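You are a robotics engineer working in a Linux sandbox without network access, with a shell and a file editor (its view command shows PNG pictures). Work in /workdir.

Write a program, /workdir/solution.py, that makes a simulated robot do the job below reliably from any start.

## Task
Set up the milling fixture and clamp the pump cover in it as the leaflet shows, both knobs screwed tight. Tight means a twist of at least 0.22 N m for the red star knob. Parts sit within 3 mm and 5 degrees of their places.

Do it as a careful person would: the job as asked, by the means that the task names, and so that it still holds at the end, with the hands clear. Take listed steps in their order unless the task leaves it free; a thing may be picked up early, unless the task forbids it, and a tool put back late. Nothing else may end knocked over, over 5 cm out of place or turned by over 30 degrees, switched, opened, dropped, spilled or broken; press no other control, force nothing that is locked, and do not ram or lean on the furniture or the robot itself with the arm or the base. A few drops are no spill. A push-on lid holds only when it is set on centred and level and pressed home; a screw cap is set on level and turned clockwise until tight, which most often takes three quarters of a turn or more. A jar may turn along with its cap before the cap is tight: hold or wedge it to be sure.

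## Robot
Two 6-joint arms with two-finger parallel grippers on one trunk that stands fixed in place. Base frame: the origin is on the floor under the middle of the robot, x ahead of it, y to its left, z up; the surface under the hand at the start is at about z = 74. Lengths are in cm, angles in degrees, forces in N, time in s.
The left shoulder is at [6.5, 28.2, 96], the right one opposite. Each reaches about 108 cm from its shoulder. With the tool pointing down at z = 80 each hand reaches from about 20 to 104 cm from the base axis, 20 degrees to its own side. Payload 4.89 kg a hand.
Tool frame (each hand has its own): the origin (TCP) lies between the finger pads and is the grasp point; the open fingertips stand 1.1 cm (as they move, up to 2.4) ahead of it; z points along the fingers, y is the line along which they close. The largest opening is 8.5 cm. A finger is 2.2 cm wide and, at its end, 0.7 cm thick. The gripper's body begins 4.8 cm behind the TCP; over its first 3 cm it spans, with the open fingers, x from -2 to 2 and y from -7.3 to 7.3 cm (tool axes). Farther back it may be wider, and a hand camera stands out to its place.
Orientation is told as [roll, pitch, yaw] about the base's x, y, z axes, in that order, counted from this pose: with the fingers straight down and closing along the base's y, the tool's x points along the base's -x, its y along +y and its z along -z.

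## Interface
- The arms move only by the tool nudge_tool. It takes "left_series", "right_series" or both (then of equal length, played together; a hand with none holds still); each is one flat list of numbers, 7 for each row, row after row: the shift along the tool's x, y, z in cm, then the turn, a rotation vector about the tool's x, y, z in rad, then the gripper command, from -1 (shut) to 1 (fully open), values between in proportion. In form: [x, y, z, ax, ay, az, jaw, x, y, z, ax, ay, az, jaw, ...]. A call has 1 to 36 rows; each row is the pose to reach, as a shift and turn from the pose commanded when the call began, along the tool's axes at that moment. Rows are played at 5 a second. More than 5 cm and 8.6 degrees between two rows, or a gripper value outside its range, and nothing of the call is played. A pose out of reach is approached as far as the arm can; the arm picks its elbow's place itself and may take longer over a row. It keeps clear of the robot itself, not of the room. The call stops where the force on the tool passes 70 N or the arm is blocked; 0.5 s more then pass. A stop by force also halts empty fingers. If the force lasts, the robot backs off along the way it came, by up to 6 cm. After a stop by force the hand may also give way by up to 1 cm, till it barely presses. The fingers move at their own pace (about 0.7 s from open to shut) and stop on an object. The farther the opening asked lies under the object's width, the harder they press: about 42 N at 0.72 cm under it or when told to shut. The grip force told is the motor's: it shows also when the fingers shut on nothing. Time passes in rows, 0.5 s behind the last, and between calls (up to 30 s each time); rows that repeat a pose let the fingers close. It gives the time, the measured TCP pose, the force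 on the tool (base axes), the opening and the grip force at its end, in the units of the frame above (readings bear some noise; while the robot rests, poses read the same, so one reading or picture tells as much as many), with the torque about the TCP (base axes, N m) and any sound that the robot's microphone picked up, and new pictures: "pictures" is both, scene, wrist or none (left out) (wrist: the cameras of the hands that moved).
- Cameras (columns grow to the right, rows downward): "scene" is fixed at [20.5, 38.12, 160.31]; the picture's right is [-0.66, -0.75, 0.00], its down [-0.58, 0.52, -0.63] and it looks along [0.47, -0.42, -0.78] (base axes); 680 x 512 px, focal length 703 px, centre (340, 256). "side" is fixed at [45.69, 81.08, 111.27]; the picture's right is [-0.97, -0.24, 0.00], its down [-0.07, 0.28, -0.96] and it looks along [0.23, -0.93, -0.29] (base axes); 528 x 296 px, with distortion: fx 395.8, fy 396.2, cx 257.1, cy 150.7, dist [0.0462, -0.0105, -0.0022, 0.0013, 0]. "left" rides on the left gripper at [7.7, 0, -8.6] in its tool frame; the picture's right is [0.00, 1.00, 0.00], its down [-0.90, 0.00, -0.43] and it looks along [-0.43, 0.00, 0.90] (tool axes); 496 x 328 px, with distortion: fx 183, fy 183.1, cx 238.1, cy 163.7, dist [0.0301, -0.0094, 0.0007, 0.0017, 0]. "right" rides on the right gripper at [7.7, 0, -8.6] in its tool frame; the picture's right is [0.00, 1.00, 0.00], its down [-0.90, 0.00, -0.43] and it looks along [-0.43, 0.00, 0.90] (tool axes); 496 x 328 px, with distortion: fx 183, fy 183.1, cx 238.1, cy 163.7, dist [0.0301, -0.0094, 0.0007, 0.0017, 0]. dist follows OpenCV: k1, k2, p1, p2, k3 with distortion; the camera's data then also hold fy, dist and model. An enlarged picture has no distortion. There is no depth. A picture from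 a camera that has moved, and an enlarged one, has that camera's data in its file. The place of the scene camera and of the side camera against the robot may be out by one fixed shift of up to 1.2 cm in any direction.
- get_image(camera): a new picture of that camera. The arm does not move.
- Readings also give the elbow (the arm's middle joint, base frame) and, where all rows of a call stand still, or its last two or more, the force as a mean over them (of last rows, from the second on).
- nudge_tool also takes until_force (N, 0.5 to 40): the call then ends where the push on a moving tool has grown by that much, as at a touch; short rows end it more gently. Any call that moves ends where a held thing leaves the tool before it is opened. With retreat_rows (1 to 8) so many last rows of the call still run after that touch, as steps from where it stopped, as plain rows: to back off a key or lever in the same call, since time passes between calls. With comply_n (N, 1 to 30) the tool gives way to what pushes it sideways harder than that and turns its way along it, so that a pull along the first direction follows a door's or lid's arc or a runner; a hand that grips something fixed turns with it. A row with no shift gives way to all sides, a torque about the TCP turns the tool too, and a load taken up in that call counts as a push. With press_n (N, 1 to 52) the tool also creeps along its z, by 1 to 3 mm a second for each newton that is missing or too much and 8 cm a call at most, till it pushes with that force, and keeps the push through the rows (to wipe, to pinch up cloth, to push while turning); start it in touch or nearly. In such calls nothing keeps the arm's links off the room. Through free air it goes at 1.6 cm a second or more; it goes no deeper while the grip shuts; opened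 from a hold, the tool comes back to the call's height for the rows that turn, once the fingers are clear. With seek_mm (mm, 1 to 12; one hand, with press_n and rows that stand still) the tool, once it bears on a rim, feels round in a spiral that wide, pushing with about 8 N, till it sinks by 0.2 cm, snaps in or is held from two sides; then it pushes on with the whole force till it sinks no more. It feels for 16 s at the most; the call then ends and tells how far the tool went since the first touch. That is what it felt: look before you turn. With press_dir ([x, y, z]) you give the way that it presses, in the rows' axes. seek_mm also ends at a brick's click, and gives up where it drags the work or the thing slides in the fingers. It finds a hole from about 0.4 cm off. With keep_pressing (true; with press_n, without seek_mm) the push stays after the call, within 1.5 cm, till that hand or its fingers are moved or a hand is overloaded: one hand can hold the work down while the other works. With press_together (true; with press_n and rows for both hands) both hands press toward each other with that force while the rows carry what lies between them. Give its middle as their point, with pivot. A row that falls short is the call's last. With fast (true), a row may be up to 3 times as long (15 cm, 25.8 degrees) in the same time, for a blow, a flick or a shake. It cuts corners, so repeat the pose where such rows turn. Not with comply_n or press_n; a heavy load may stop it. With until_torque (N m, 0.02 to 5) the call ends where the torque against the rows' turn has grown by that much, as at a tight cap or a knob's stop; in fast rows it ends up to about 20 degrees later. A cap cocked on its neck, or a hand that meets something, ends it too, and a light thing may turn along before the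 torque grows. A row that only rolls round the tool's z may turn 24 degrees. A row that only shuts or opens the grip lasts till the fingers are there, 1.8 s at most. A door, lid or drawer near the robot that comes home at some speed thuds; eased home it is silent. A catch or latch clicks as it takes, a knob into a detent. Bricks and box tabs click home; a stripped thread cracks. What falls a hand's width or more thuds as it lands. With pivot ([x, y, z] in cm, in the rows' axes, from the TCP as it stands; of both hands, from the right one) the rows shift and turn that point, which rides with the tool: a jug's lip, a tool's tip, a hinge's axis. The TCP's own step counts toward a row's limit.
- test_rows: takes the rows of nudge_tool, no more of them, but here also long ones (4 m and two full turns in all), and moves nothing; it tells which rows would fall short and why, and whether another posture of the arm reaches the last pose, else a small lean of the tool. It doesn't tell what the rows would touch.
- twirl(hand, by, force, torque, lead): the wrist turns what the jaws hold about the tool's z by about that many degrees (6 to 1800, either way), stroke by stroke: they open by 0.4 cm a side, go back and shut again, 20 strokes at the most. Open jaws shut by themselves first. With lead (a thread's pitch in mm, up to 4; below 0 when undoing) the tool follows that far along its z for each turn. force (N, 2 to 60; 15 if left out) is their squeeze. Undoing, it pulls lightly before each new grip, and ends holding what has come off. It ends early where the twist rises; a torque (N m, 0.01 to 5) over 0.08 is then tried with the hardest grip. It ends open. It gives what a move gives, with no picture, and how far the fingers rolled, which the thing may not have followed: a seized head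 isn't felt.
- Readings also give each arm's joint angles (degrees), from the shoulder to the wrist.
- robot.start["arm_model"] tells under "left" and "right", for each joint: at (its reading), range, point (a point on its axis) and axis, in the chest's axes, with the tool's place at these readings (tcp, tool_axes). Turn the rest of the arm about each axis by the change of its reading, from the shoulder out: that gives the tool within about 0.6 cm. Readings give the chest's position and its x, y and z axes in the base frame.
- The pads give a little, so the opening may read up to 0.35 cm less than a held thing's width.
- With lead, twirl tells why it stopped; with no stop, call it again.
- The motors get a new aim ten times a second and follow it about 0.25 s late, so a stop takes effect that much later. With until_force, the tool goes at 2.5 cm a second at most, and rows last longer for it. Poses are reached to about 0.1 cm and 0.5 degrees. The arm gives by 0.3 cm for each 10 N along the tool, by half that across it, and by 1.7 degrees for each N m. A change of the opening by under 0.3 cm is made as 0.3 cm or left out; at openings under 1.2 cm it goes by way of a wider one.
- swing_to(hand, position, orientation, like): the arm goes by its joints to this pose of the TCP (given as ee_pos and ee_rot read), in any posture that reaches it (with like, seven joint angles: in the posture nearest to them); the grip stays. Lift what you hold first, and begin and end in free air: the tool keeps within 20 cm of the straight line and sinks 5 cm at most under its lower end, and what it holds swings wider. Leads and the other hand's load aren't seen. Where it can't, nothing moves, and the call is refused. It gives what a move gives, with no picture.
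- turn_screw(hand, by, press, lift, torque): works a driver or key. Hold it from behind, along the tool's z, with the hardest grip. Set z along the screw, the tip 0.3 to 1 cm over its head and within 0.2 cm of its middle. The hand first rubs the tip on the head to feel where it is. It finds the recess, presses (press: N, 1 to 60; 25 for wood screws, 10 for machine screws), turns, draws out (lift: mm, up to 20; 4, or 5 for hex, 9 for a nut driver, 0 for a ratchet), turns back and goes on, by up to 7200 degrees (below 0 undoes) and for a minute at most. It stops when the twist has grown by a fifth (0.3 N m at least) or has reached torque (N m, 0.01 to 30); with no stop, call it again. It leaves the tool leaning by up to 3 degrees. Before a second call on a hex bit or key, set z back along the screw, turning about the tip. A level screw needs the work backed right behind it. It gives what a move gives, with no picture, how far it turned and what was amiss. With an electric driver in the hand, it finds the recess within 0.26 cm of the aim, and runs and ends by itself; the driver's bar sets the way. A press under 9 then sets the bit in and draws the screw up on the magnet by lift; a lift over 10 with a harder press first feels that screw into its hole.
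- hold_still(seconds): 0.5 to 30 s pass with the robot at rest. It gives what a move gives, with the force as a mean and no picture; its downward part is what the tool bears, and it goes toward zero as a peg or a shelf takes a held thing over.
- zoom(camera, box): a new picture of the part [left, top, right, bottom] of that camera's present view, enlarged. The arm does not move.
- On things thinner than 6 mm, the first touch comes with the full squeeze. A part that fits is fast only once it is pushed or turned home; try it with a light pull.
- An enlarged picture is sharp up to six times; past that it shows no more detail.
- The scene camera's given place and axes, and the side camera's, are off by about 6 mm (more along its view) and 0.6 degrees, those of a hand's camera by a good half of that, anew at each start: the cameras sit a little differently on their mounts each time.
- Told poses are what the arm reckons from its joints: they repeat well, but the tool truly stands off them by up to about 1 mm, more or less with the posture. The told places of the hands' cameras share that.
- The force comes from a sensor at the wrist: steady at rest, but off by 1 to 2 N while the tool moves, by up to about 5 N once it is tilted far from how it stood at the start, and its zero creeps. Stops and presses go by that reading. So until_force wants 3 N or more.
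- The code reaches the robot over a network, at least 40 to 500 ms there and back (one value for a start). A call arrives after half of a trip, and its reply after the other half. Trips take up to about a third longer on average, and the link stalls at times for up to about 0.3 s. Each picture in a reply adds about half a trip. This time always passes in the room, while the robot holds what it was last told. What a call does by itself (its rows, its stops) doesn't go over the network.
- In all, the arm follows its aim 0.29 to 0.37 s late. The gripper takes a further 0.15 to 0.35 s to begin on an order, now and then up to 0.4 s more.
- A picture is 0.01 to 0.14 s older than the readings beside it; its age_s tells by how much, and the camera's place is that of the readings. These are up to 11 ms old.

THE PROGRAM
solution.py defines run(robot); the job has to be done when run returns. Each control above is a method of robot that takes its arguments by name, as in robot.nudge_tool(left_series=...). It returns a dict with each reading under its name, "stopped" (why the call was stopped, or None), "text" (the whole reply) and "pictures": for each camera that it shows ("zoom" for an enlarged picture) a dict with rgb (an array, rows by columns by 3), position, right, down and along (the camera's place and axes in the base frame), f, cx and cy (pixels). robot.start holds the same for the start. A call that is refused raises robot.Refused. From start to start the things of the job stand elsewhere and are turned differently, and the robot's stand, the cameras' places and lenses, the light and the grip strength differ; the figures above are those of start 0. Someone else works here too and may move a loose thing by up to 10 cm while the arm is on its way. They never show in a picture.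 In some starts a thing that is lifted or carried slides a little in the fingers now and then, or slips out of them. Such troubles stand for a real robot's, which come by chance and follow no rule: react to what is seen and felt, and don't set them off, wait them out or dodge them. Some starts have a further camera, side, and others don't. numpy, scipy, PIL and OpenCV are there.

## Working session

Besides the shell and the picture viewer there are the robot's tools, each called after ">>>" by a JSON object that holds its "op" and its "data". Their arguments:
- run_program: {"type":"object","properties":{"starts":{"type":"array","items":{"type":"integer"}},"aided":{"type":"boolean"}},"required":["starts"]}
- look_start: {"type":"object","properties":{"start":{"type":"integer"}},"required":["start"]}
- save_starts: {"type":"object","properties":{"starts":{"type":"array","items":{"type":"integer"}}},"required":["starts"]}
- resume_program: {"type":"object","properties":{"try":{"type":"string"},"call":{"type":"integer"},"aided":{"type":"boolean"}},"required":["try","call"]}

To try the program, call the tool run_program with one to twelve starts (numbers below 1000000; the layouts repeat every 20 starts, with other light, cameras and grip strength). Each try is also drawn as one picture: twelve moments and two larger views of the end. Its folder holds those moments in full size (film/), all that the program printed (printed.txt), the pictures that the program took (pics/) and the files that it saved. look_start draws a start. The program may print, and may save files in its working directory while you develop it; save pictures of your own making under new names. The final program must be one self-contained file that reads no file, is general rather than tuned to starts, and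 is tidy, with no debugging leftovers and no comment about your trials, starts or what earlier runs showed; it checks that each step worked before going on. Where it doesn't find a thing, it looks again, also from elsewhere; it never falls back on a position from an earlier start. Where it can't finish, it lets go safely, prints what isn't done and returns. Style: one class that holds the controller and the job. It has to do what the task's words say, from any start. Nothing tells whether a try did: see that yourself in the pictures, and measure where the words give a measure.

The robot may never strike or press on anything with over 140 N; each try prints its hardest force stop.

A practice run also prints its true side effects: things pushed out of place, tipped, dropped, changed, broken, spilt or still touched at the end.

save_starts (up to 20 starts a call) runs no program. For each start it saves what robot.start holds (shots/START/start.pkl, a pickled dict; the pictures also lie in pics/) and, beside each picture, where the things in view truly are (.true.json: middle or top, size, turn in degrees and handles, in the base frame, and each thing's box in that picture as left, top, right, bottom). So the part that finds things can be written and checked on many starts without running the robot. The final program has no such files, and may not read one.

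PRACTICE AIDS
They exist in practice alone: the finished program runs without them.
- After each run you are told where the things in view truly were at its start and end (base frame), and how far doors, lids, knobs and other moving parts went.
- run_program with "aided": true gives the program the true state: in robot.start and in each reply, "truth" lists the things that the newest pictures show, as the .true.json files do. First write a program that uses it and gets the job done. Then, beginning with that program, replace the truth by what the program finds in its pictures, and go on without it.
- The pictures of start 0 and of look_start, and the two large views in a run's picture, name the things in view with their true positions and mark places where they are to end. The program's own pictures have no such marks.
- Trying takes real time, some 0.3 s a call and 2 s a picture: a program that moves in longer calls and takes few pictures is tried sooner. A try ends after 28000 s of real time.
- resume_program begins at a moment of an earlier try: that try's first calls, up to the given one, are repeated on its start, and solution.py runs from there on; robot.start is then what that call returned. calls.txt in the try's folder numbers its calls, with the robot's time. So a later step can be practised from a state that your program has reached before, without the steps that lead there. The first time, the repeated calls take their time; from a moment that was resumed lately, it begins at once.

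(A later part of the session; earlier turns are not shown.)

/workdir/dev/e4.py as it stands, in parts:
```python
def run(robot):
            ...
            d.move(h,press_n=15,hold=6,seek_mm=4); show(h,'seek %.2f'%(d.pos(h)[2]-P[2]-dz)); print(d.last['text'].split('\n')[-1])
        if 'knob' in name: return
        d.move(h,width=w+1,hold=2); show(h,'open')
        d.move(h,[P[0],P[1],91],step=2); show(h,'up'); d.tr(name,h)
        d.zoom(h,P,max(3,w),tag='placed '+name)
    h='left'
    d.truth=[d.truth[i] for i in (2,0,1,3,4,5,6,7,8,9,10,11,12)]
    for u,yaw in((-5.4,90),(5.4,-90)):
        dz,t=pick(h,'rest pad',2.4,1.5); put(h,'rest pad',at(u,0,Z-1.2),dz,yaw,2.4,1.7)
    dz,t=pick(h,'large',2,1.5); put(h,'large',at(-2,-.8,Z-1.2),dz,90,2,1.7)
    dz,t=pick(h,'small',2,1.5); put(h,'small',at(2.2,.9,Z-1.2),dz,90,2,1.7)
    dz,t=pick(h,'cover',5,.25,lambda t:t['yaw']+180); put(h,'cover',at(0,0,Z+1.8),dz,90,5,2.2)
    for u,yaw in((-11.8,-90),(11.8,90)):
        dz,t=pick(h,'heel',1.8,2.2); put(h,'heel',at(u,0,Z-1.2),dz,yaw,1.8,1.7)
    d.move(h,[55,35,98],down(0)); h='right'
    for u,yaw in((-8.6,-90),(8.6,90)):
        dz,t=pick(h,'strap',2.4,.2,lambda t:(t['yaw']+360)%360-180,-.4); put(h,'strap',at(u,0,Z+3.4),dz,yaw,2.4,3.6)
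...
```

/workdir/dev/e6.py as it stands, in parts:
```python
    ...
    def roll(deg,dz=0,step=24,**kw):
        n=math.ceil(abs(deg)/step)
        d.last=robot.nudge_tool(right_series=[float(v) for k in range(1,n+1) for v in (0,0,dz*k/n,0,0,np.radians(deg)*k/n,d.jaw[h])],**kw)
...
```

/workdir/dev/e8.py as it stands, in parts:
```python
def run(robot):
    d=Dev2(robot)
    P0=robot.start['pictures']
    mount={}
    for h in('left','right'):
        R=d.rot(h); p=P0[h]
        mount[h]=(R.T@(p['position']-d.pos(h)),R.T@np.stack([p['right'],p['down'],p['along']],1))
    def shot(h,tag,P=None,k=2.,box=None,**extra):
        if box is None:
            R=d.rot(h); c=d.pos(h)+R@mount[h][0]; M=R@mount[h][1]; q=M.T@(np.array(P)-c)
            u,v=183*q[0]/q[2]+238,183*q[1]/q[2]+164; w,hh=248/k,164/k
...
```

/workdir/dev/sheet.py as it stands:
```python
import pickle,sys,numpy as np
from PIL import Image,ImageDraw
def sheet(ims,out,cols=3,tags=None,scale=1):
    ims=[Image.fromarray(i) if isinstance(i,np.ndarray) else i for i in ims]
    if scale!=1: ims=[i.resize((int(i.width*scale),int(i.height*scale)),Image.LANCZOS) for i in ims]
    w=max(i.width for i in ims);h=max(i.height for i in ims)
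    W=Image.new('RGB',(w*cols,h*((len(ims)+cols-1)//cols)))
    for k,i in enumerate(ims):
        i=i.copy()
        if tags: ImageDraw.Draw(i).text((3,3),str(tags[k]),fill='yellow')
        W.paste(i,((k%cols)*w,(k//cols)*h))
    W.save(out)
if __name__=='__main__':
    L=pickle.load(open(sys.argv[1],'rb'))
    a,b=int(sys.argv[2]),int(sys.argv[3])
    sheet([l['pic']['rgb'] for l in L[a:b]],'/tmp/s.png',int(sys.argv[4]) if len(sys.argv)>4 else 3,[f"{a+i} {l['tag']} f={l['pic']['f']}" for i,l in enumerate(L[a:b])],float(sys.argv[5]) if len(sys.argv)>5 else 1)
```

View /tmp/s.png

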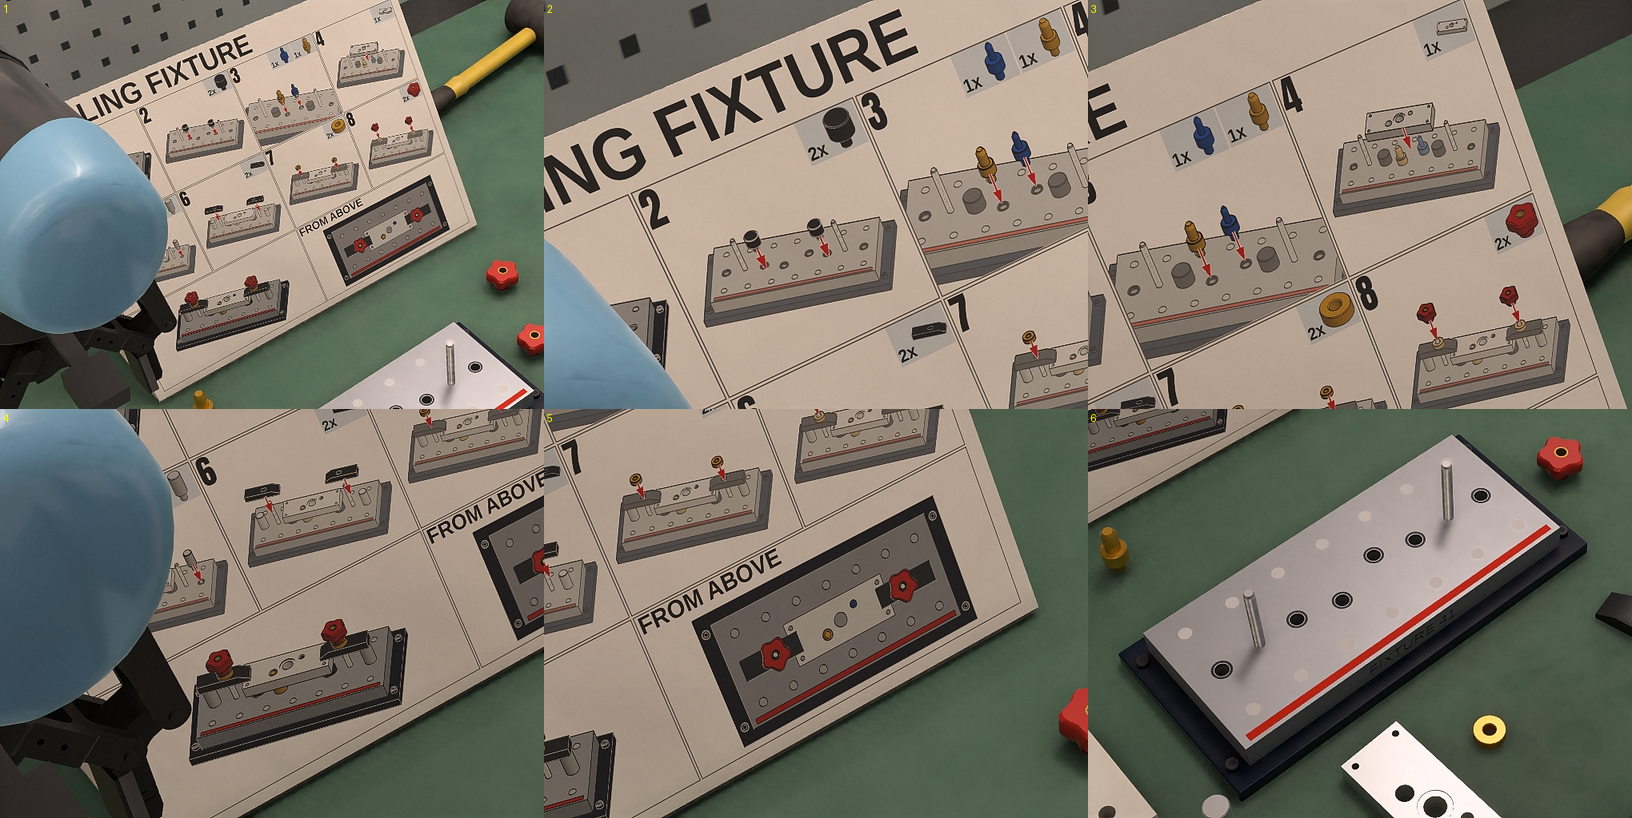

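```bash
mkdir -p /workdir/src; cd /workdir/src; cat > a_head.py <<'EOF'
"""Set up the milling fixture and clamp the pump cover in it, as the leaflet shows.

Lengths are in cm, angles in degrees, forces in N. Poses are 4 x 4 matrices. A part's frame has its
origin in the middle of its foot and z up; the plate's frame has its origin in the middle of its top,
x along the row of holes and y away from the red stripe.
"""
import math
from types import SimpleNamespace

import cv2
import numpy as np
from scipy.ndimage import gaussian_filter1d, maximum_filter1d
from scipy.optimize import least_squares
from scipy.spatial import ConvexHull
from scipy.spatial.transform import Rotation


# ---------------------------------------------------------------- poses

def frame(rotation, position):
    pose = np.eye(4)
    pose[:3, :3], pose[:3, 3] = rotation, position
    return pose


def shift(x, y, z):
    return frame(np.eye(3), (x, y, z))


def turn(axis, degrees):
    return frame(Rotation.from_euler(axis, degrees, degrees=True).as_matrix(), 0)


def apply(pose, points):
    return np.asarray(points, float) @ pose[:3, :3].T + pose[:3, 3]


def inverse(pose):
    return frame(pose[:3, :3].T, -pose[:3, :3].T @ pose[:3, 3])


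def twisted(pose, twist, pivot=(0, 0, 0)):
    """The pose shifted by twist[:3] and turned about the pivot by the rotation vector twist[3:] (rad)."""
    rotation = Rotation.from_rotvec(twist[3:]).as_matrix()
    return frame(rotation, twist[:3] + pivot - rotation @ pivot) @ pose


def unit(vectors):
    return vectors / (np.linalg.norm(vectors, axis=-1, keepdims=True) + 1e-12)


def wrap(angle, period=360):
    return (angle + period / 2) % period - period / 2


def tilt_of(pose):
    return math.degrees(math.acos(np.clip(pose[2, 2], -1, 1)))


def yaw_of(pose):
    return math.degrees(math.atan2(pose[1, 0], pose[0, 0]))


EOF
cat > b_shapes.py <<'EOF'
# ---------------------------------------------------------------- shapes of the things

def circle(radius, z, x=0.0, y=0.0, lobes=0.0, count=40):
    angle = np.arange(count) * 2 * np.pi / count
    radius = radius - lobes * np.cos(5 * angle)
    return np.c_[x + radius * np.cos(angle), y + radius * np.sin(angle), np.full(count, z)]


def oblong(x0, x1, y0, y1, z):
    return np.array([[x0, y0, z], [x1, y0, z], [x1, y1, z], [x0, y1, z]], float)


def turned(*profile):
    return np.array([circle(radius, z) for z, radius in profile])


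def block(x0, x1, y0, y1, z0, z1):
    return np.array([oblong(x0, x1, y0, y1, z0), oblong(x0, x1, y0, y1, z1)])


def solid_edges(rings):
    """Rows of (start, end, normal of one face, normal of the other, is it a crease) of stacked rings."""
    after = np.roll(rings, -1, axis=1)
    walls = unit(np.cross(after[1:] - rings[:-1], rings[1:] - after[:-1]))
    cap = np.tile([0.0, 0.0, 1.0], (1, rings.shape[1], 1))
    groups = ((rings, after, np.concatenate([-cap, walls]), np.concatenate([walls, cap])),
              (rings[:-1], rings[1:], np.roll(walls, 1, axis=1), walls))
    edges = np.concatenate([np.concatenate(group, -1).reshape(-1, 12) for group in groups])
    crease = ((edges[:, 6:9] * edges[:, 9:]).sum(1) < 0.5) | (edges[:, 11] > 0.999)
    return np.c_[edges, crease]


def mark_edges(ring):
    """The same rows for a line drawn on the top face or, at z = 0, on the bottom face."""
    normal = np.tile([0, 0, -1 if ring[0, 2] == 0 else 1], (len(ring), 1))
    return np.c_[ring, np.roll(ring, -1, axis=0), normal, normal, np.ones(len(ring))]


def shape(name, colour, solids, marks=(), rests=(), period=360, spacing=0.25):
    """A thing made of convex solids, with its edges cut into short pieces.

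    rests: the turns that bring it into the other poses in which it can lie on a table.
    period: the turn about its z after which it looks the same; 0 for a round thing.
    """
    groups = [solid_edges(rings) for rings in solids] + [mark_edges(ring) for ring in marks]
    edges = np.concatenate(groups)
    owner = np.concatenate([np.full(len(group), k if k < len(solids) else -1) for k, group in enumerate(groups)])
    run = edges[:, 3:6] - edges[:, :3]
    length = np.linalg.norm(run, axis=1)
    pieces = np.ceil(length / spacing).astype(int)
    index = np.repeat(np.arange(len(edges)), pieces)
    along = np.concatenate([(np.arange(n) + 0.5) / n for n in pieces])
    corners = [rings.reshape(-1, 3) for rings in solids]
    every = np.concatenate(corners)
    centre = np.array([0, 0, (every[:, 2].min() + every[:, 2].max()) / 2])
    return SimpleNamespace(
        name=name, colour=colour, period=period, rests=[np.eye(4), *rests], solids=corners, corners=every,
        centre=centre, radius=np.linalg.norm(every - centre, axis=1).max(), height=every[:, 2].max(),
        planes=[np.unique(ConvexHull(c).equations.round(4), axis=0) for c in corners],
        points=edges[index, :3] + run[index] * along[:, None], runs=(run / pieces[:, None])[index],
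        faces=edges[index, 6:12].reshape(-1, 2, 3), crease=edges[index, 12] > 0, owner=owner[index])


def tilts(axis, *angles):
    return [turn(axis, angle) for angle in angles]


def slot(z):
    ring = circle(0.465, z)
    ring[:, 0] += -0.4 + 0.19 * np.sign(ring[:, 0])
    return ring


SPIGOT = turned((0, 0.4), (0.1, 0.5), (1.2, 0.5))
COLLAR = turned((1.2, 1.0), (2.32, 1.0), (2.4, 0.92))
PAD = shape("rest pad", "black", [SPIGOT, turned((1.2, 1.2), (2.9, 1.2), (3.0, 1.1))],
            rests=tilts("y", 61, 90, 180), period=0)
POST = shape("heel post", "grey", [SPIGOT, turned((1.2, 0.9), (4.5, 0.9), (4.6, 0.8))],
             rests=tilts("y", 90, 180), period=0)
LARGE_PIN = shape("large pin", "yellow", [SPIGOT, COLLAR, turned((2.4, 0.6), (4.1, 0.6), (4.6, 0.38))],
                  rests=tilts("y", 66, 90, 103), period=0)
SMALL_PIN = shape("small pin", "blue", [SPIGOT, COLLAR, turned((2.4, 0.4), (4.1, 0.4), (4.6, 0.18))],
                  rests=tilts("y", 66, 90, 109), period=0)
WASHER = shape("washer", "yellow", [turned((0, 1.15), (0.8, 1.15))], [circle(0.45, 0), circle(0.45, 0.8)],
               rests=tilts("y", 90), period=0)
KNOB = shape("star knob", "red",
             [turned((0, 0.85), (1.2, 0.95)),
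              np.array([circle(1.62 * k, z, lobes=0.17 * k, count=60) for z, k in ((1.25, 1), (2.1, 1), (2.3, 0.9))])],
             [circle(0.42, 0), circle(0.42, 2.3), circle(0.54, 2.3)], rests=tilts("y", 51, 90, 180), period=72)
STRAP = shape("strap", "black", [np.array([oblong(x, 3.75, -1.2, 1.2, z)
                                           for x, z in ((-3.75, 0), (-3.75, 0.55), (-2.2, 1.2))])],
              [slot(0), slot(1.2)], rests=tilts("x", 90, -90, 180))
COVER_HOLES = [(0.61, -2.0, -0.8), (0.415, 2.2, 0.9), (0.75, 0.1, 0),
               *[(0.235, x, y) for x in (-5.75, 5.75) for y in (-1.78, 1.78)]]
COVER = shape("pump cover", "grey", [block(-6.5, 6.5, -2.5, 2.5, 0, 1.6)],
              [circle(r, z, x, y, count=20) for r, x, y in COVER_HOLES for z in (0, 1.6)],
              rests=tilts("x", 90, -90, 180), spacing=0.4)
STAND = shape("pin stand", "grey", [block(-7, 7, -4.6, 4.6, 0, 2.1)], period=180, spacing=0.5)
BUSHES = [(-11.8, 0), (-5.4, 0), (-2.0, -0.8), (2.2, 0.9), (5.4, 0), (11.8, 0)]
STRIPE = oblong(-13.6, 13.6, -5.85, -5.3, 1e-3)
PLATE = shape("plate", "grey", [block(-14.2, 14.2, -6.2, 6.2, -0.01, 1e-3)],
              [STRIPE, *[circle(0.75, 1e-3, x, y) for x, y in BUSHES]], spacing=0.6)


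EOF
cat > c_fit.py <<'EOF'
# ---------------------------------------------------------------- fitting a shape to a picture

def project(view, points):
    local = apply(inverse(view.camera), points)
    return view.f * local[..., :2] / np.maximum(local[..., 2:], 0.5) + view.centre


def on_level(view, pixels, z):
    """Where the rays through the pixels meet the height z."""
    flat = (np.asarray(pixels, float) - view.centre) / view.f
    rays = flat @ view.camera[:3, :2].T + view.camera[:3, 2]
    return view.camera[:3, 3] + rays * (z - view.camera[2, 3]) / np.minimum(rays[..., 2:], -0.05)


def scale_at(view, point):
    """Pixels to a cm at this point."""
    return view.f / max(apply(inverse(view.camera), point)[2], 0.5)


def within(view, pixels, margin=0):
    return ((pixels >= margin) & (pixels <= np.array(view.image.shape[1::-1]) - 1 - margin)).all(-1)


def behind(planes, points, eye):
    """Which points the convex solid hides from the eye."""
    depth = points @ planes[:, :3].T + planes[:, 3] + 0.03
    slope = (eye - points) @ planes[:, :3].T
    cut = -depth / np.where(np.abs(slope) < 1e-9, 1e-9, slope)
    enter = np.where(slope < -1e-9, cut, 0).max(1)
    return np.where(slope < -1e-9, 1, cut).min(1) > np.maximum(enter, 0)


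def outline(view, kind, pose):
    """The visible pieces of the thing's edges: points in its frame, pixels, normals and lengths."""
    eye = apply(inverse(pose), view.camera[:3, 3])
    facing = (kind.faces @ (eye - kind.points)[:, :, None])[..., 0] > 0
    index = np.flatnonzero((facing[:, 0] != facing[:, 1]) | (facing[:, 0] & kind.crease))
    for k, planes in enumerate(kind.planes):
        index = index[(kind.owner[index] == k) | ~behind(planes, kind.points[index], eye)]
    points = apply(pose, kind.points[index])
    pixels = project(view, points)
    run = project(view, apply(pose, kind.points[index] + kind.runs[index])) - pixels
    seen = within(view, pixels, 2)
    for planes in view.blockers:
        seen &= ~behind(planes, points, view.camera[:3, 3])
    length = np.linalg.norm(run, axis=1)
    return SimpleNamespace(points=kind.points[index][seen], pixels=pixels[seen], length=length[seen],
                           normals=unit(run[seen])[:, ::-1] * (1, -1), share=length[seen].sum() / length.sum())


def edge_offsets(view, line, reach):
    """How far across each piece of the outline the nearest clear edge lies (pixels), and how clear it is."""
    steps = np.arange(-math.ceil(2 * reach) - 6, math.ceil(2 * reach) + 7) / 2
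    across = line.pixels[:, None] + steps[:, None] * line.normals[:, None]
    aside = line.normals[:, None, ::-1] * (1.2, -1.2)
    profile = sum(cv2.remap(view.image, (across + k * aside).astype(np.float32), None, cv2.INTER_LINEAR,
                            borderMode=cv2.BORDER_REPLICATE) for k in (-1, 0, 1)) / 3
    slope = np.linalg.norm(gaussian_filter1d(profile, 1.6, axis=1, order=1), axis=2) * 2
    before, here, after = slope[:, :-2], slope[:, 1:-1], slope[:, 2:]
    clear = here ** 2 / (here ** 2 + 0.012 ** 2) * ((here >= before) & (here > after) & (np.abs(steps[1:-1]) <= reach))
    best = np.argmax(clear * here ** 0.3 * np.exp(-(steps[1:-1] / reach) ** 2), axis=1)
    before, here, after, clear = (a[np.arange(len(best)), best] for a in (before, here, after, clear))
    fine = np.clip((after - before) / np.maximum(2 * here - before - after, 1e-9), -1, 1) / 4
    return steps[1:-1][best] + fine, clear


def refine(view, kind, pose, play, reach=0.4, axes=np.eye(3)):
    """Pull the pose onto the picture's edges.

    play: how far it is likely to be off, along (cm) and about (degrees) the given axes.
    """
    play = np.r_[play[:3], np.radians(play[3:])]
    basis = np.kron(np.eye(2), axes) * play
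    pivot = apply(pose, kind.centre)
    scale = scale_at(view, pivot)
    state = np.zeros(6)
    for span in np.geomspace(max(reach * scale, 2.5), 2.0, 7):
        now = twisted(pose, basis @ state, pivot)
        line = outline(view, kind, now)
        if len(line.points) < 12:
            break
        offset, clear = edge_offsets(view, line, span)
        moved = [project(view, apply(twisted(pose, basis @ (state + step), pivot), line.points))
                 for step in np.eye(6) * 0.01]
        jacobian = (((np.array(moved) - line.pixels) * line.normals).sum(2) / 0.01).T
        step = np.zeros(6)
        for _ in range(4):
            weight = clear * line.length / scale / (1 + ((offset - jacobian @ step) / (0.35 * span)) ** 2)
            weight = weight / (0.5 + 0.1 * span) ** 2
            step = np.linalg.solve(jacobian.T * weight @ jacobian + np.eye(6), jacobian.T * weight @ offset - state)
        state += step
    return twisted(pose, basis @ state, pivot)


def support(view, kind, pose):
    """The share of the thing's outline that lies on edges of the picture."""
    line = outline(view, kind, pose)
    if len(line.points) < 12:
        return 0.0
    slack = 0.7 + 0.02 * scale_at(view, apply(pose, kind.centre))
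    offset, clear = edge_offsets(view, line, 1.5 * slack)
    return float(np.average(clear * np.exp(-0.5 * (offset / slack) ** 2), weights=line.length))


EOF
cat > /workdir/dev/t0.py <<'EOF'
import sys,pickle,glob,time,json
sys.path.insert(0,'/workdir/dev')
from sheet import sheet
for f in sorted(glob.glob('/workdir/src/[a-e]_*.py')): exec(compile(open(f).read(),f,'exec'))
np.set_printoptions(precision=3,suppress=True,linewidth=160)
KIND={'rest':PAD,'heel':POST,'larg':LARGE_PIN,'smal':SMALL_PIN,'alum':COVER,'stra':STRAP,'thic':WASHER,'red ':KNOB,'whit':STAND}
def told(pic): return frame(np.stack([pic['right'],pic['down'],pic['along']],1),pic['position'])
def mkview(pic,D=np.eye(4)):
    return SimpleNamespace(rgb=pic['rgb'],image=np.sqrt(pic['rgb'].astype(np.float32)/255+.02),camera=told(pic)@D,f=pic['f'],centre=np.array([pic['cx'],pic['cy']]),blockers=[])
def draw(view,items,k=1):
    im=cv2.resize(view.rgb,None,fx=k,fy=k,interpolation=cv2.INTER_CUBIC).copy()
    for kind,pose,*c in items:
        for p in outline(view,kind,pose).pixels: cv2.circle(im,tuple(int(v) for v in ((p+.5)*k-.5)*16),10,c[0] if c else (255,0,255),-1,cv2.LINE_AA,4)
    return im
def tpose(t):
    k=KIND[t['name'][:4]]
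    return k,shift(*t['centre'])@turn('z',t['yaw']+(90 if k is KNOB else 0))@shift(*-k.centre)
def load(run): return pickle.load(open(f'/workdir/runs/{run}/log.pkl','rb'))
EOF
cat > /tmp/c1.py <<'EOF'
exec(open('/workdir/dev/t0.py').read())
# calibration trial on stored views
CAL={}
for run in sorted(glob.glob('/workdir/runs/009*')+glob.glob('/workdir/runs/010*')):
    run=run.split('/')[-1]; L=load(run); n=int(run.split('start')[1])
    st=[t for t in json.load(open(glob.glob(f'/workdir/shots/{n}/**/*scene*.true.json',recursive=True)[0])) if 'stand' in t['name']] if 0 else None
    for h in('left','right'):
        S=[l for l in L if l['tag']=='cal' and l['cam']==h]
        p=np.array(S[1]['last'][h+'_ee_pos']); P0=shift(p[0]+.3,p[1],77.2)@turn('z',-90)
        lines=[];ims=[];sup=[]
        for l in S:
            v=mkview(l['pic'])
            best=max((refine(v,PLATE,shift(dx,dy,0)@P0,(1,1,1,1,1,1),.6) for dx in(-.8,0,.8) for dy in(-.8,0,.8)),key=lambda T:support(v,PLATE,T))
            line=outline(v,PLATE,best); off,cl=edge_offsets(v,line,2.5); sup.append(support(v,PLATE,best))
            lines.append((v,line,line.pixels+off[:,None]*line.normals,cl)); ims.append(draw(v,[(PLATE,best)]))
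        def res(x,bush=False):
            out=[]
            for v,line,tg,cl in lines:
                w=SimpleNamespace(**{**vars(v),'camera':v.camera@twisted(np.eye(4),x[:6])})
                T=twisted(P0,x[6:],P0[:3,3])
                out.append(((project(w,apply(T,line.points))-tg)*line.normals).sum(1)*cl)
            return np.concatenate(out)
        r=least_squares(res,np.zeros(12),loss='cauchy',f_scale=.5,x_scale=[1,1,1,.05,.05,.05]*2)
        x=r.x; T=twisted(P0,x[6:],P0[:3,3]); CAL[run,h]=(twisted(np.eye(4),x[:6]),T)
        print(run,h,np.array(sup).round(2),x[:3].round(2),np.degrees(x[3:6]).round(2),T[:3,3].round(2),np.degrees(x[9:]).round(2),np.median(abs(r.fun)).round(2))
        if run=='009_start7' and h=='left': sheet(ims,'/tmp/s.png',3)
pickle.dump(CAL,open('/tmp/cal.pkl','wb'))
EOF
cd /workdir; time python3 /tmp/c1.py
```

```text
009_start10 left [0.17 0.13 0.16 0.19 0.25] [ 0.41 -0.58 -0.55] [-0.95 -1.24 -1.63] [67.65  2.03 77.64] [-0.02 -3.51  1.01] 0.24
009_start10 right [0.21 0.16 0.22 0.22 0.26] [-0.08 -0.69  0.1 ] [-1.6   0.96 -6.43] [67.87  2.95 77.49] [-2.42 -3.87  6.51] 0.22
009_start12 left [0.6  0.98 0.98 0.43 0.54] [-0.29  0.3  -0.5 ] [-0.11  0.13 -0.75] [62.5  -4.99 78.08] [-0.02  1.08  0.82] 0.51
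009_start12 right [0.96 0.98 0.98 0.91 0.98] [ 0.03 -0.11 -0.27] [0.04 0.39 0.44] [62.38 -4.94 77.38] [ 0.08  0.09 -0.08] 0.14
009_start16 left [0.95 0.98 0.98 0.91 0.97] [-0.32  0.18  0.42] [-0.26  0.04  0.04] [ 52.55 -10.06  77.43] [-0.08 -0.12  0.06] 0.12
009_start16 right [0.95 0.66 0.99 0.93 0.98] [ 0.14  0.12 -0.  ] [-0.11 -0.06 -0.61] [ 52.38 -10.06  77.51] [-0.13 -0.08  0.34] 0.14
009_start3 left [0.94 0.98 0.98 0.93 0.97] [ 0.04 -0.03 -0.44] [-0.03 -0.32  0.15] [57.55  0.04 77.42] [-0.05 -0.14  0.01] 0.13
009_start3 right [0.94 0.86 0.98 0.91 0.97] [-0.26 -0.02  0.68] [-0.13  0.04 -0.07] [57.49 -0.08 77.5 ] [-0.11 -0.28  0.24] 0.13
009_start7 left [0.95 0.57 0.99 0.93 0.98] [-0.35  0.09 -0.25] [-0.28 -0.03  0.76] [62.51 -9.86 77.43] [ 0.06 -0.02 -0.01] 0.13
009_start7 right [0.95 0.67 0.98 0.93 0.98] [ 0.49  0.08 -0.05] [0.   0.2  0.16] [62.59 -9.97 77.49] [-0.    0.03  0.07] 0.14
009_start9 left [0.51 0.36 0.31 0.36 0.45] [ 0.2  -0.03  0.66] [1.04 0.21 0.1 ] [51.4  -1.55 77.08] [ 0.01  0.67 -0.38] 0.31
009_start9 right [0.49 0.3  0.42 0.33 0.49] [-0.29 -0.05  0.43] [ 0.38  1.52 -7.19] [50.98 -1.36 75.66] [-0.1  -9.65  7.38] 0.27
010_start1 left [0.96 0.98 0.99 0.92 0.98] [ 0.4  -0.28  0.11] [0.08 0.12 0.72] [62.56  0.03 77.38] [ 0.15 -0.05 -0.16] 0.12
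010_start1 right [0.56 0.72 0.99 0.47 0.89] [ 0.06 -0.35  1.32] [-0.14  0.19 -0.23] [62.47 -0.01 77.06] [ 0.11  0.51 -0.04] 0.73
010_start11 left [0.95 0.99 0.99 0.93 0.98] [-0.06 -0.13 -0.07] [-0.28 -0.04  0.33] [57.52  0.11 77.4 ] [ 0.14 -0.14 -0.09] 0.13
010_start11 right [0.7  0.97 0.75 0.93 0.58] [ 0.57 -0.68  1.06] [-0.33 -0.09  0.27] [57.33  0.24 76.35] [ 0.24 -0.38 -0.46] 0.32
010_start13 left [0.53 0.98 0.53 0.92 0.97] [-0.13  0.1   0.76] [-0.18 -0.04 -0.16] [62.51  4.97 77.4 ] [-0.04  0.09  0.1 ] 0.16
010_start13 right [0.62 0.98 0.66 0.93 0.97] [ 0.21 -0.03 -0.42] [-0.46 -0.09 -0.57] [62.43  5.04 77.46] [-0.01 -0.23  0.14] 0.23
010_start14 left [0.96 0.55 0.58 0.93 0.98] [-0.05 -0.2   0.41] [0.05 0.13 0.06] [52.5   5.02 77.39] [-0.09  0.06 -0.02] 0.15
010_start14 right [0.61 0.97 0.97 0.91 0.96] [ 0.21 -0.02 -0.04] [-0.24  0.38 -0.3 ] [52.53  4.85 77.53] [-0.14 -0.16  0.14] 0.22
010_start15 left [0.95 0.99 0.99 0.93 0.98] [ 0.33  0.45 -0.17] [ 0.24 -0.12 -0.33] [72.42 -5.03 77.49] [-0.08  0.08  0.12] 0.13
010_start15 right [0.94 0.97 0.97 0.92 0.96] [ 0.23 -0.04 -0.59] [-0.05  0.02  0.35] [72.52 -4.99 77.55] [-0.06 -0.16  0.06] 0.15
010_start2 left [0.96 0.71 0.99 0.92 0.98] [-0.09 -0.22  0.44] [-0.03 -0.15  0.37] [67.46  0.05 77.41] [ 0.03 -0.1  -0.06] 0.16
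010_start2 right [0.68 0.67 0.96 0.61 0.48] [-0.61 -0.56  1.6 ] [ 0.01  1.05 -1.42] [67.39  0.06 76.04] [-0.41 -1.68  2.01] 0.44
010_start4 left [0.52 0.99 0.99 0.43 0.98] [0.25 0.01 0.76] [-0.08 -0.22  0.16] [57.39  0.06 77.27] [ 0.1   0.02 -0.12] 0.21
010_start4 right [0.54 0.98 0.5  0.49 0.97] [ 0.23  0.93 -0.56] [-0.38  0.13 -0.51] [57.37  0.3  78.73] [-0.09 -0.39  0.46] 0.24
010_start5 left [0.96 0.98 0.98 0.79 0.98] [-0.26  0.12  0.61] [-0.03  0.15  0.02] [72.51  4.98 77.38] [ 0.   -0.06  0.24] 0.13
010_start5 right [0.55 0.98 0.54 0.45 0.56] [-0.3  -0.09  0.2 ] [ 0.1  -0.2   1.39] [72.66  4.82 77.8 ] [ 0.79  3.95 -1.73] 0.44
010_start6 left [0.94 0.96 0.97 0.9  0.96] [-0.31 -0.08 -0.16] [ 0.1  -0.2  -0.41] [72.51  0.05 77.44] [-0.06 -0.18 -0.04] 0.2
010_start6 right [0.69 0.71 0.97 0.92 0.59] [ 0.03  0.26 -0.09] [ 0.11 -0.32  0.09] [72.56 -0.04 77.5 ] [-0.03  0.19 -0.1 ] 0.27
010_start8 left [0.62 0.99 0.99 0.93 0.56] [-0.14 -0.08  0.  ] [-0.64 -0.08  0.01] [72.45 -5.06 77.4 ] [ 0.03  0.05 -0.11] 0.18
010_start8 right [0.95 0.97 0.98 0.92 0.97] [0.2  0.06 0.06] [ 0.03 -0.06  0.09] [72.58 -4.88 77.61] [ 0.08 -0.17 -0.08] 0.16
real	1m1.616s
user	1m7.594s
sys	0m0.475s
```

View /tmp/s.png

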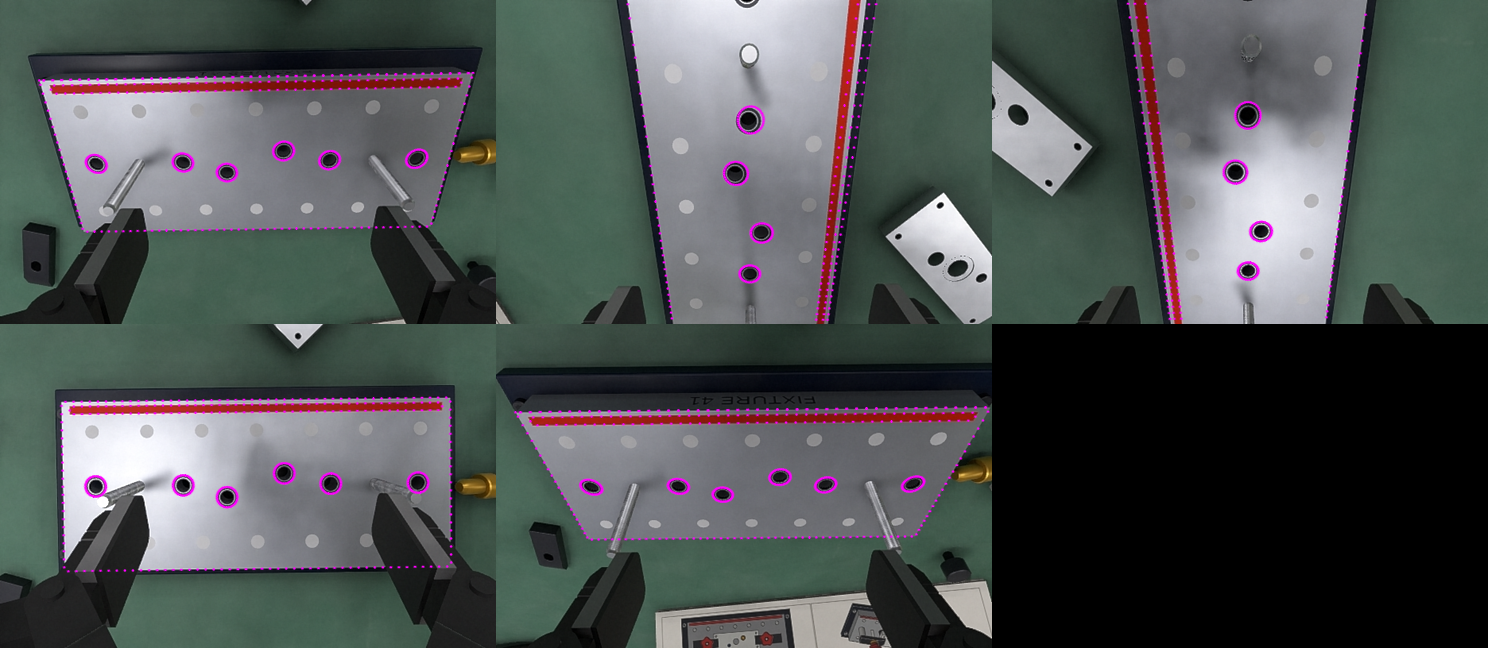

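```bash
cat > /tmp/col.py <<'EOF'
exec(open('/workdir/dev/t0.py').read())
import matplotlib; matplotlib.use('Agg'); import matplotlib.pyplot as plt
CAL=pickle.load(open('/tmp/cal.pkl','rb'))
fig,ax=plt.subplots(2,2,figsize=(15,12)); ax=ax.ravel()
C={'rest pad':'k','strap':'m','heel post':'c','pump cover':'gray','pin stand':'pink','large pin':'orange','washer':'y','small pin':'b','star knob':'r'}
rng=np.random.default_rng(0)
for n in range(20):
    S=pickle.load(open(f'/workdir/shots/{n}/start.pkl','rb'))
    for h in('left','right'):
        im=S['pictures'][h]['rgb'][:190].astype(np.float32)+4
        a,b=np.log(im[...,0]/im[...,1]),np.log(im[...,2]/im[...,1]); m=(a<-.12)&(b>-.6)&(b<.1)
        print(n,h,np.median(im[m],0),np.median(a[m]).round(2),np.median(b[m]).round(2),m.mean().round(2),end=' | ')
    print()
for run in sorted(glob.glob('/workdir/runs/009*')):
    run=run.split('/')[-1]; L=load(run)
    for l in L:
        if not l['tag'].startswith(('hover','close')): continue
        v=mkview(l['pic'])
        im=cv2.GaussianBlur(v.rgb.astype(np.float32),(0,0),1)+4
        a,b,g=np.log(im[...,0]/im[...,1]),np.log(im[...,2]/im[...,1]),np.log(im.max(2)); m=(a<-.12)&(b>-.6)&(b<.1)
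        a0,b0,g0=[np.median(x[m]) for x in(a,b,g)]
        I=rng.choice(m.sum(),150); ax[0].plot(a[m][I]-a0,b[m][I]-b0,'.',c='g',ms=1); ax[1].plot(a[m][I]-a0,g[m][I]-g0,'.',c='g',ms=1)
        if not l['tag'].startswith('close'): continue
        p=np.array(l['last'][l['cam']+'_ee_pos'])
        t=min([t for t in l['truth'] if t['name'] in l['tag']],key=lambda t:np.linalg.norm(p-t['centre']))
        if t['tilt']: continue
        k,T=tpose(t); T=refine(v,k,T,(.5,.5,.5,.1,.1,1),.6)
        M=np.zeros(a.shape,np.uint8)
        for s in k.solids: cv2.fillConvexPoly(M,cv2.convexHull(project(v,apply(T,s)).astype(np.int32)),1)
        M=cv2.erode(M,np.ones((15,15)))>0
        I=rng.choice(M.sum(),150); j=2 if k.colour in('red','blue','yellow') else 0
        ax[j].plot(a[M][I]-a0,b[M][I]-b0,'.',c=C[k.name],ms=2); ax[j+1].plot(a[M][I]-a0,g[M][I]-g0,'.',c=C[k.name],ms=2)
for x in ax: x.grid()
ax[0].set_xlim(-.3,.7); ax[0].set_ylim(-.3,.6); ax[1].set_xlim(-.3,.7)
plt.tight_layout(); plt.savefig('/tmp/s.png',dpi=90)
EOF
cd /workdir; python3 /tmp/col.py
```

```text
Traceback (most recent call last):
  File "/tmp/col.py", line 2, in <module>
    import matplotlib; matplotlib.use('Agg'); import matplotlib.pyplot as plt
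    ^^^^^^^^^^^^^^^^^
ModuleNotFoundError: No module named 'matplotlib'
```

View /tmp/s.png

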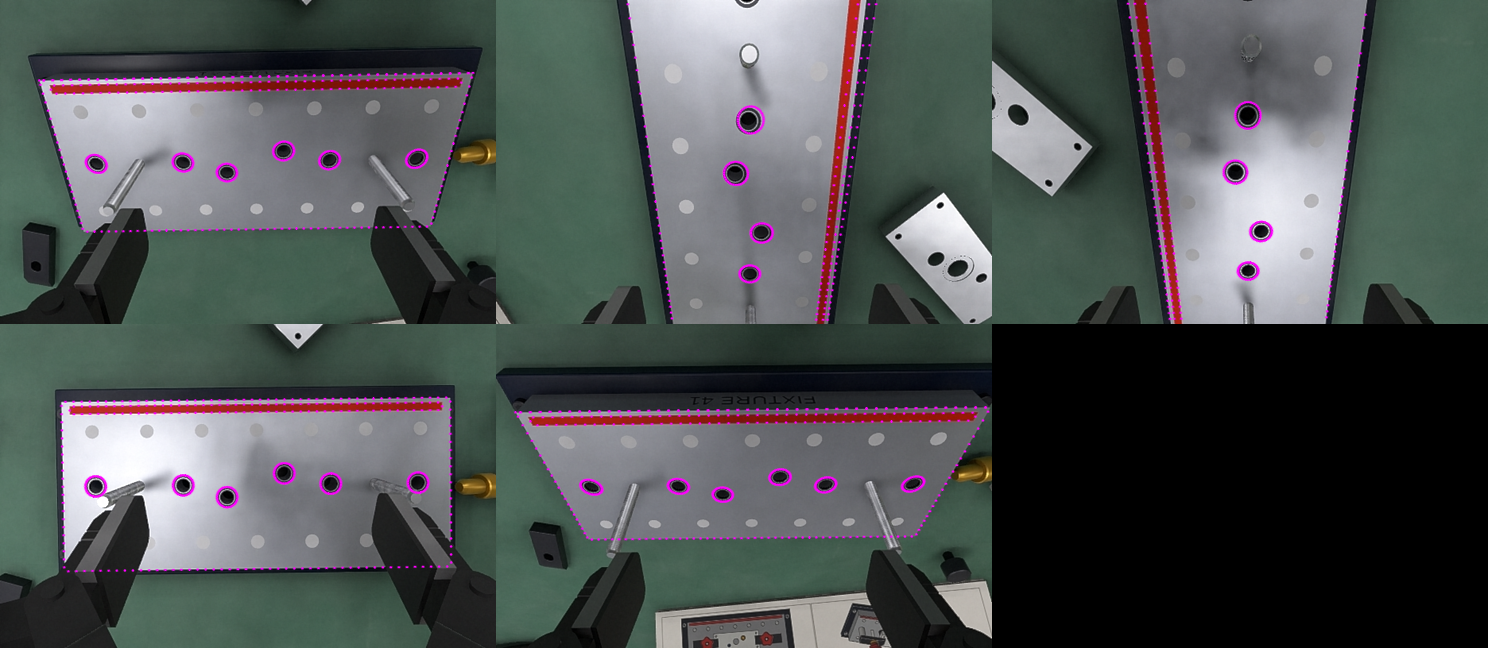

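```bash
cd /workdir; python3 - <<'EOF'
s=open('/tmp/col.py').read()
s=s.replace("import matplotlib; matplotlib.use('Agg'); import matplotlib.pyplot as plt\n","""
class AX:
    def __init__(s,x0,x1,y0,y1,d):
        s.l=(x0,x1,y0,y1); s.im=np.full((450,600,3),255,np.uint8)
        for x in np.arange(np.ceil(x0/d)*d,x1,d): u,_=s.uv(x,0); cv2.line(s.im,(int(u),0),(int(u),450),(220,220,220)); cv2.putText(s.im,'%.1f'%x,(int(u),445),0,.4,(0,0,0))
        for y in np.arange(np.ceil(y0/.2)*.2,y1,.2): _,v=s.uv(0,y); cv2.line(s.im,(0,int(v)),(600,int(v)),(220,220,220)); cv2.putText(s.im,'%.1f'%y,(0,int(v)),0,.4,(0,0,0))
    def uv(s,x,y): x0,x1,y0,y1=s.l; return (x-x0)/(x1-x0)*600,(y1-y)/(y1-y0)*450
    def plot(s,x,y,_,c,ms):
        c={'k':(0,0,0),'m':(200,0,200),'c':(0,200,220),'gray':(130,130,130),'pink':(255,170,190),'orange':(255,140,0),'y':(190,190,0),'b':(0,0,255),'r':(255,0,0),'g':(0,150,0)}[c]
        for u,v in zip(*s.uv(x,y)): cv2.circle(s.im,(int(u),int(v)),ms-1,c,-1)
""").replace("fig,ax=plt.subplots(2,2,figsize=(15,12)); ax=ax.ravel()","ax=[AX(-.3,.7,-.3,.6,.1),AX(-.3,.7,-2,1.2,.1),AX(-1.5,2.5,-2,1.4,.5),AX(-1.5,2.5,-1.6,1.2,.5)]")
s=s[:s.index('for x in ax')]+"sheet([a.im for a in ax],'/tmp/s.png',2)\n"
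open('/tmp/col.py','w').write(s)
EOF
python3 /tmp/col.py
```

```text
0 left [ 95. 120.  98.] -0.23 -0.2 0.72 | 0 right [ 86. 112.  94.] -0.27 -0.18 0.52 | 
1 left [ 78. 100.  83.] -0.24 -0.18 0.67 | 1 right [ 80. 110.  98.] -0.32 -0.12 0.78 | 
2 left [68. 89. 75.] -0.26 -0.17 0.43 | 2 right [ 82. 105.  90.] -0.26 -0.16 0.67 | 
3 left [ 78. 102.  89.] -0.27 -0.14 0.83 | 3 right [75. 99. 85.] -0.27 -0.15 0.64 | 
4 left [67. 92. 80.] -0.31 -0.14 0.66 | 4 right [76. 98. 85.] -0.26 -0.14 0.6 | 
5 left [107. 143. 117.] -0.28 -0.2 0.7 | 5 right [109. 146. 124.] -0.29 -0.16 0.54 | 
6 left [73. 97. 81.] -0.28 -0.18 0.46 | 6 right [ 81. 103.  85.] -0.24 -0.19 0.49 | 
7 left [72. 97. 83.] -0.29 -0.15 0.68 | 7 right [ 76. 100.  89.] -0.28 -0.12 0.68 | 
8 left [ 85. 116.  98.] -0.3 -0.16 0.62 | 8 right [ 80. 106.  93.] -0.29 -0.13 0.72 | 
9 left [ 85. 119. 103.] -0.33 -0.14 0.75 | 9 right [109. 153. 132.] -0.33 -0.14 0.76 | 
10 left [71. 93. 78.] -0.28 -0.18 0.81 | 10 right [ 77. 103.  88.] -0.3 -0.15 0.55 | 
11 left [ 89. 112.  90.] -0.23 -0.22 0.72 | 11 right [ 77. 102.  84.] -0.28 -0.2 0.82 | 
12 left [ 78. 101.  84.] -0.26 -0.18 0.73 | 12 right [ 83. 113.  99.] -0.32 -0.14 0.74 | 
13 left [69. 94. 81.] -0.3 -0.15 0.69 | 13 right [ 79. 103.  87.] -0.26 -0.17 0.55 | 
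14 left [69. 97. 87.] -0.33 -0.1 0.76 | 14 right [71. 95. 83.] -0.29 -0.13 0.78 | 
15 left [ 73. 103.  93.] -0.33 -0.1 0.54 | 15 right [ 83. 111. 100.] -0.29 -0.11 0.46 | 
16 left [64. 90. 80.] -0.33 -0.1 0.75 | 16 right [ 80. 108. 100.] -0.3 -0.08 0.77 | 
17 left [ 83. 114.  96.] -0.31 -0.17 0.71 | 17 right [ 80. 108.  94.] -0.3 -0.14 0.74 | 
18 left [64. 86. 72.] -0.3 -0.17 0.68 | 18 right [ 81. 111.  97.] -0.33 -0.14 0.79 | 
19 left [ 86. 111.  89.] -0.25 -0.23 0.66 | 19 right [110. 152. 130.] -0.32 -0.16 0.7 | 
```

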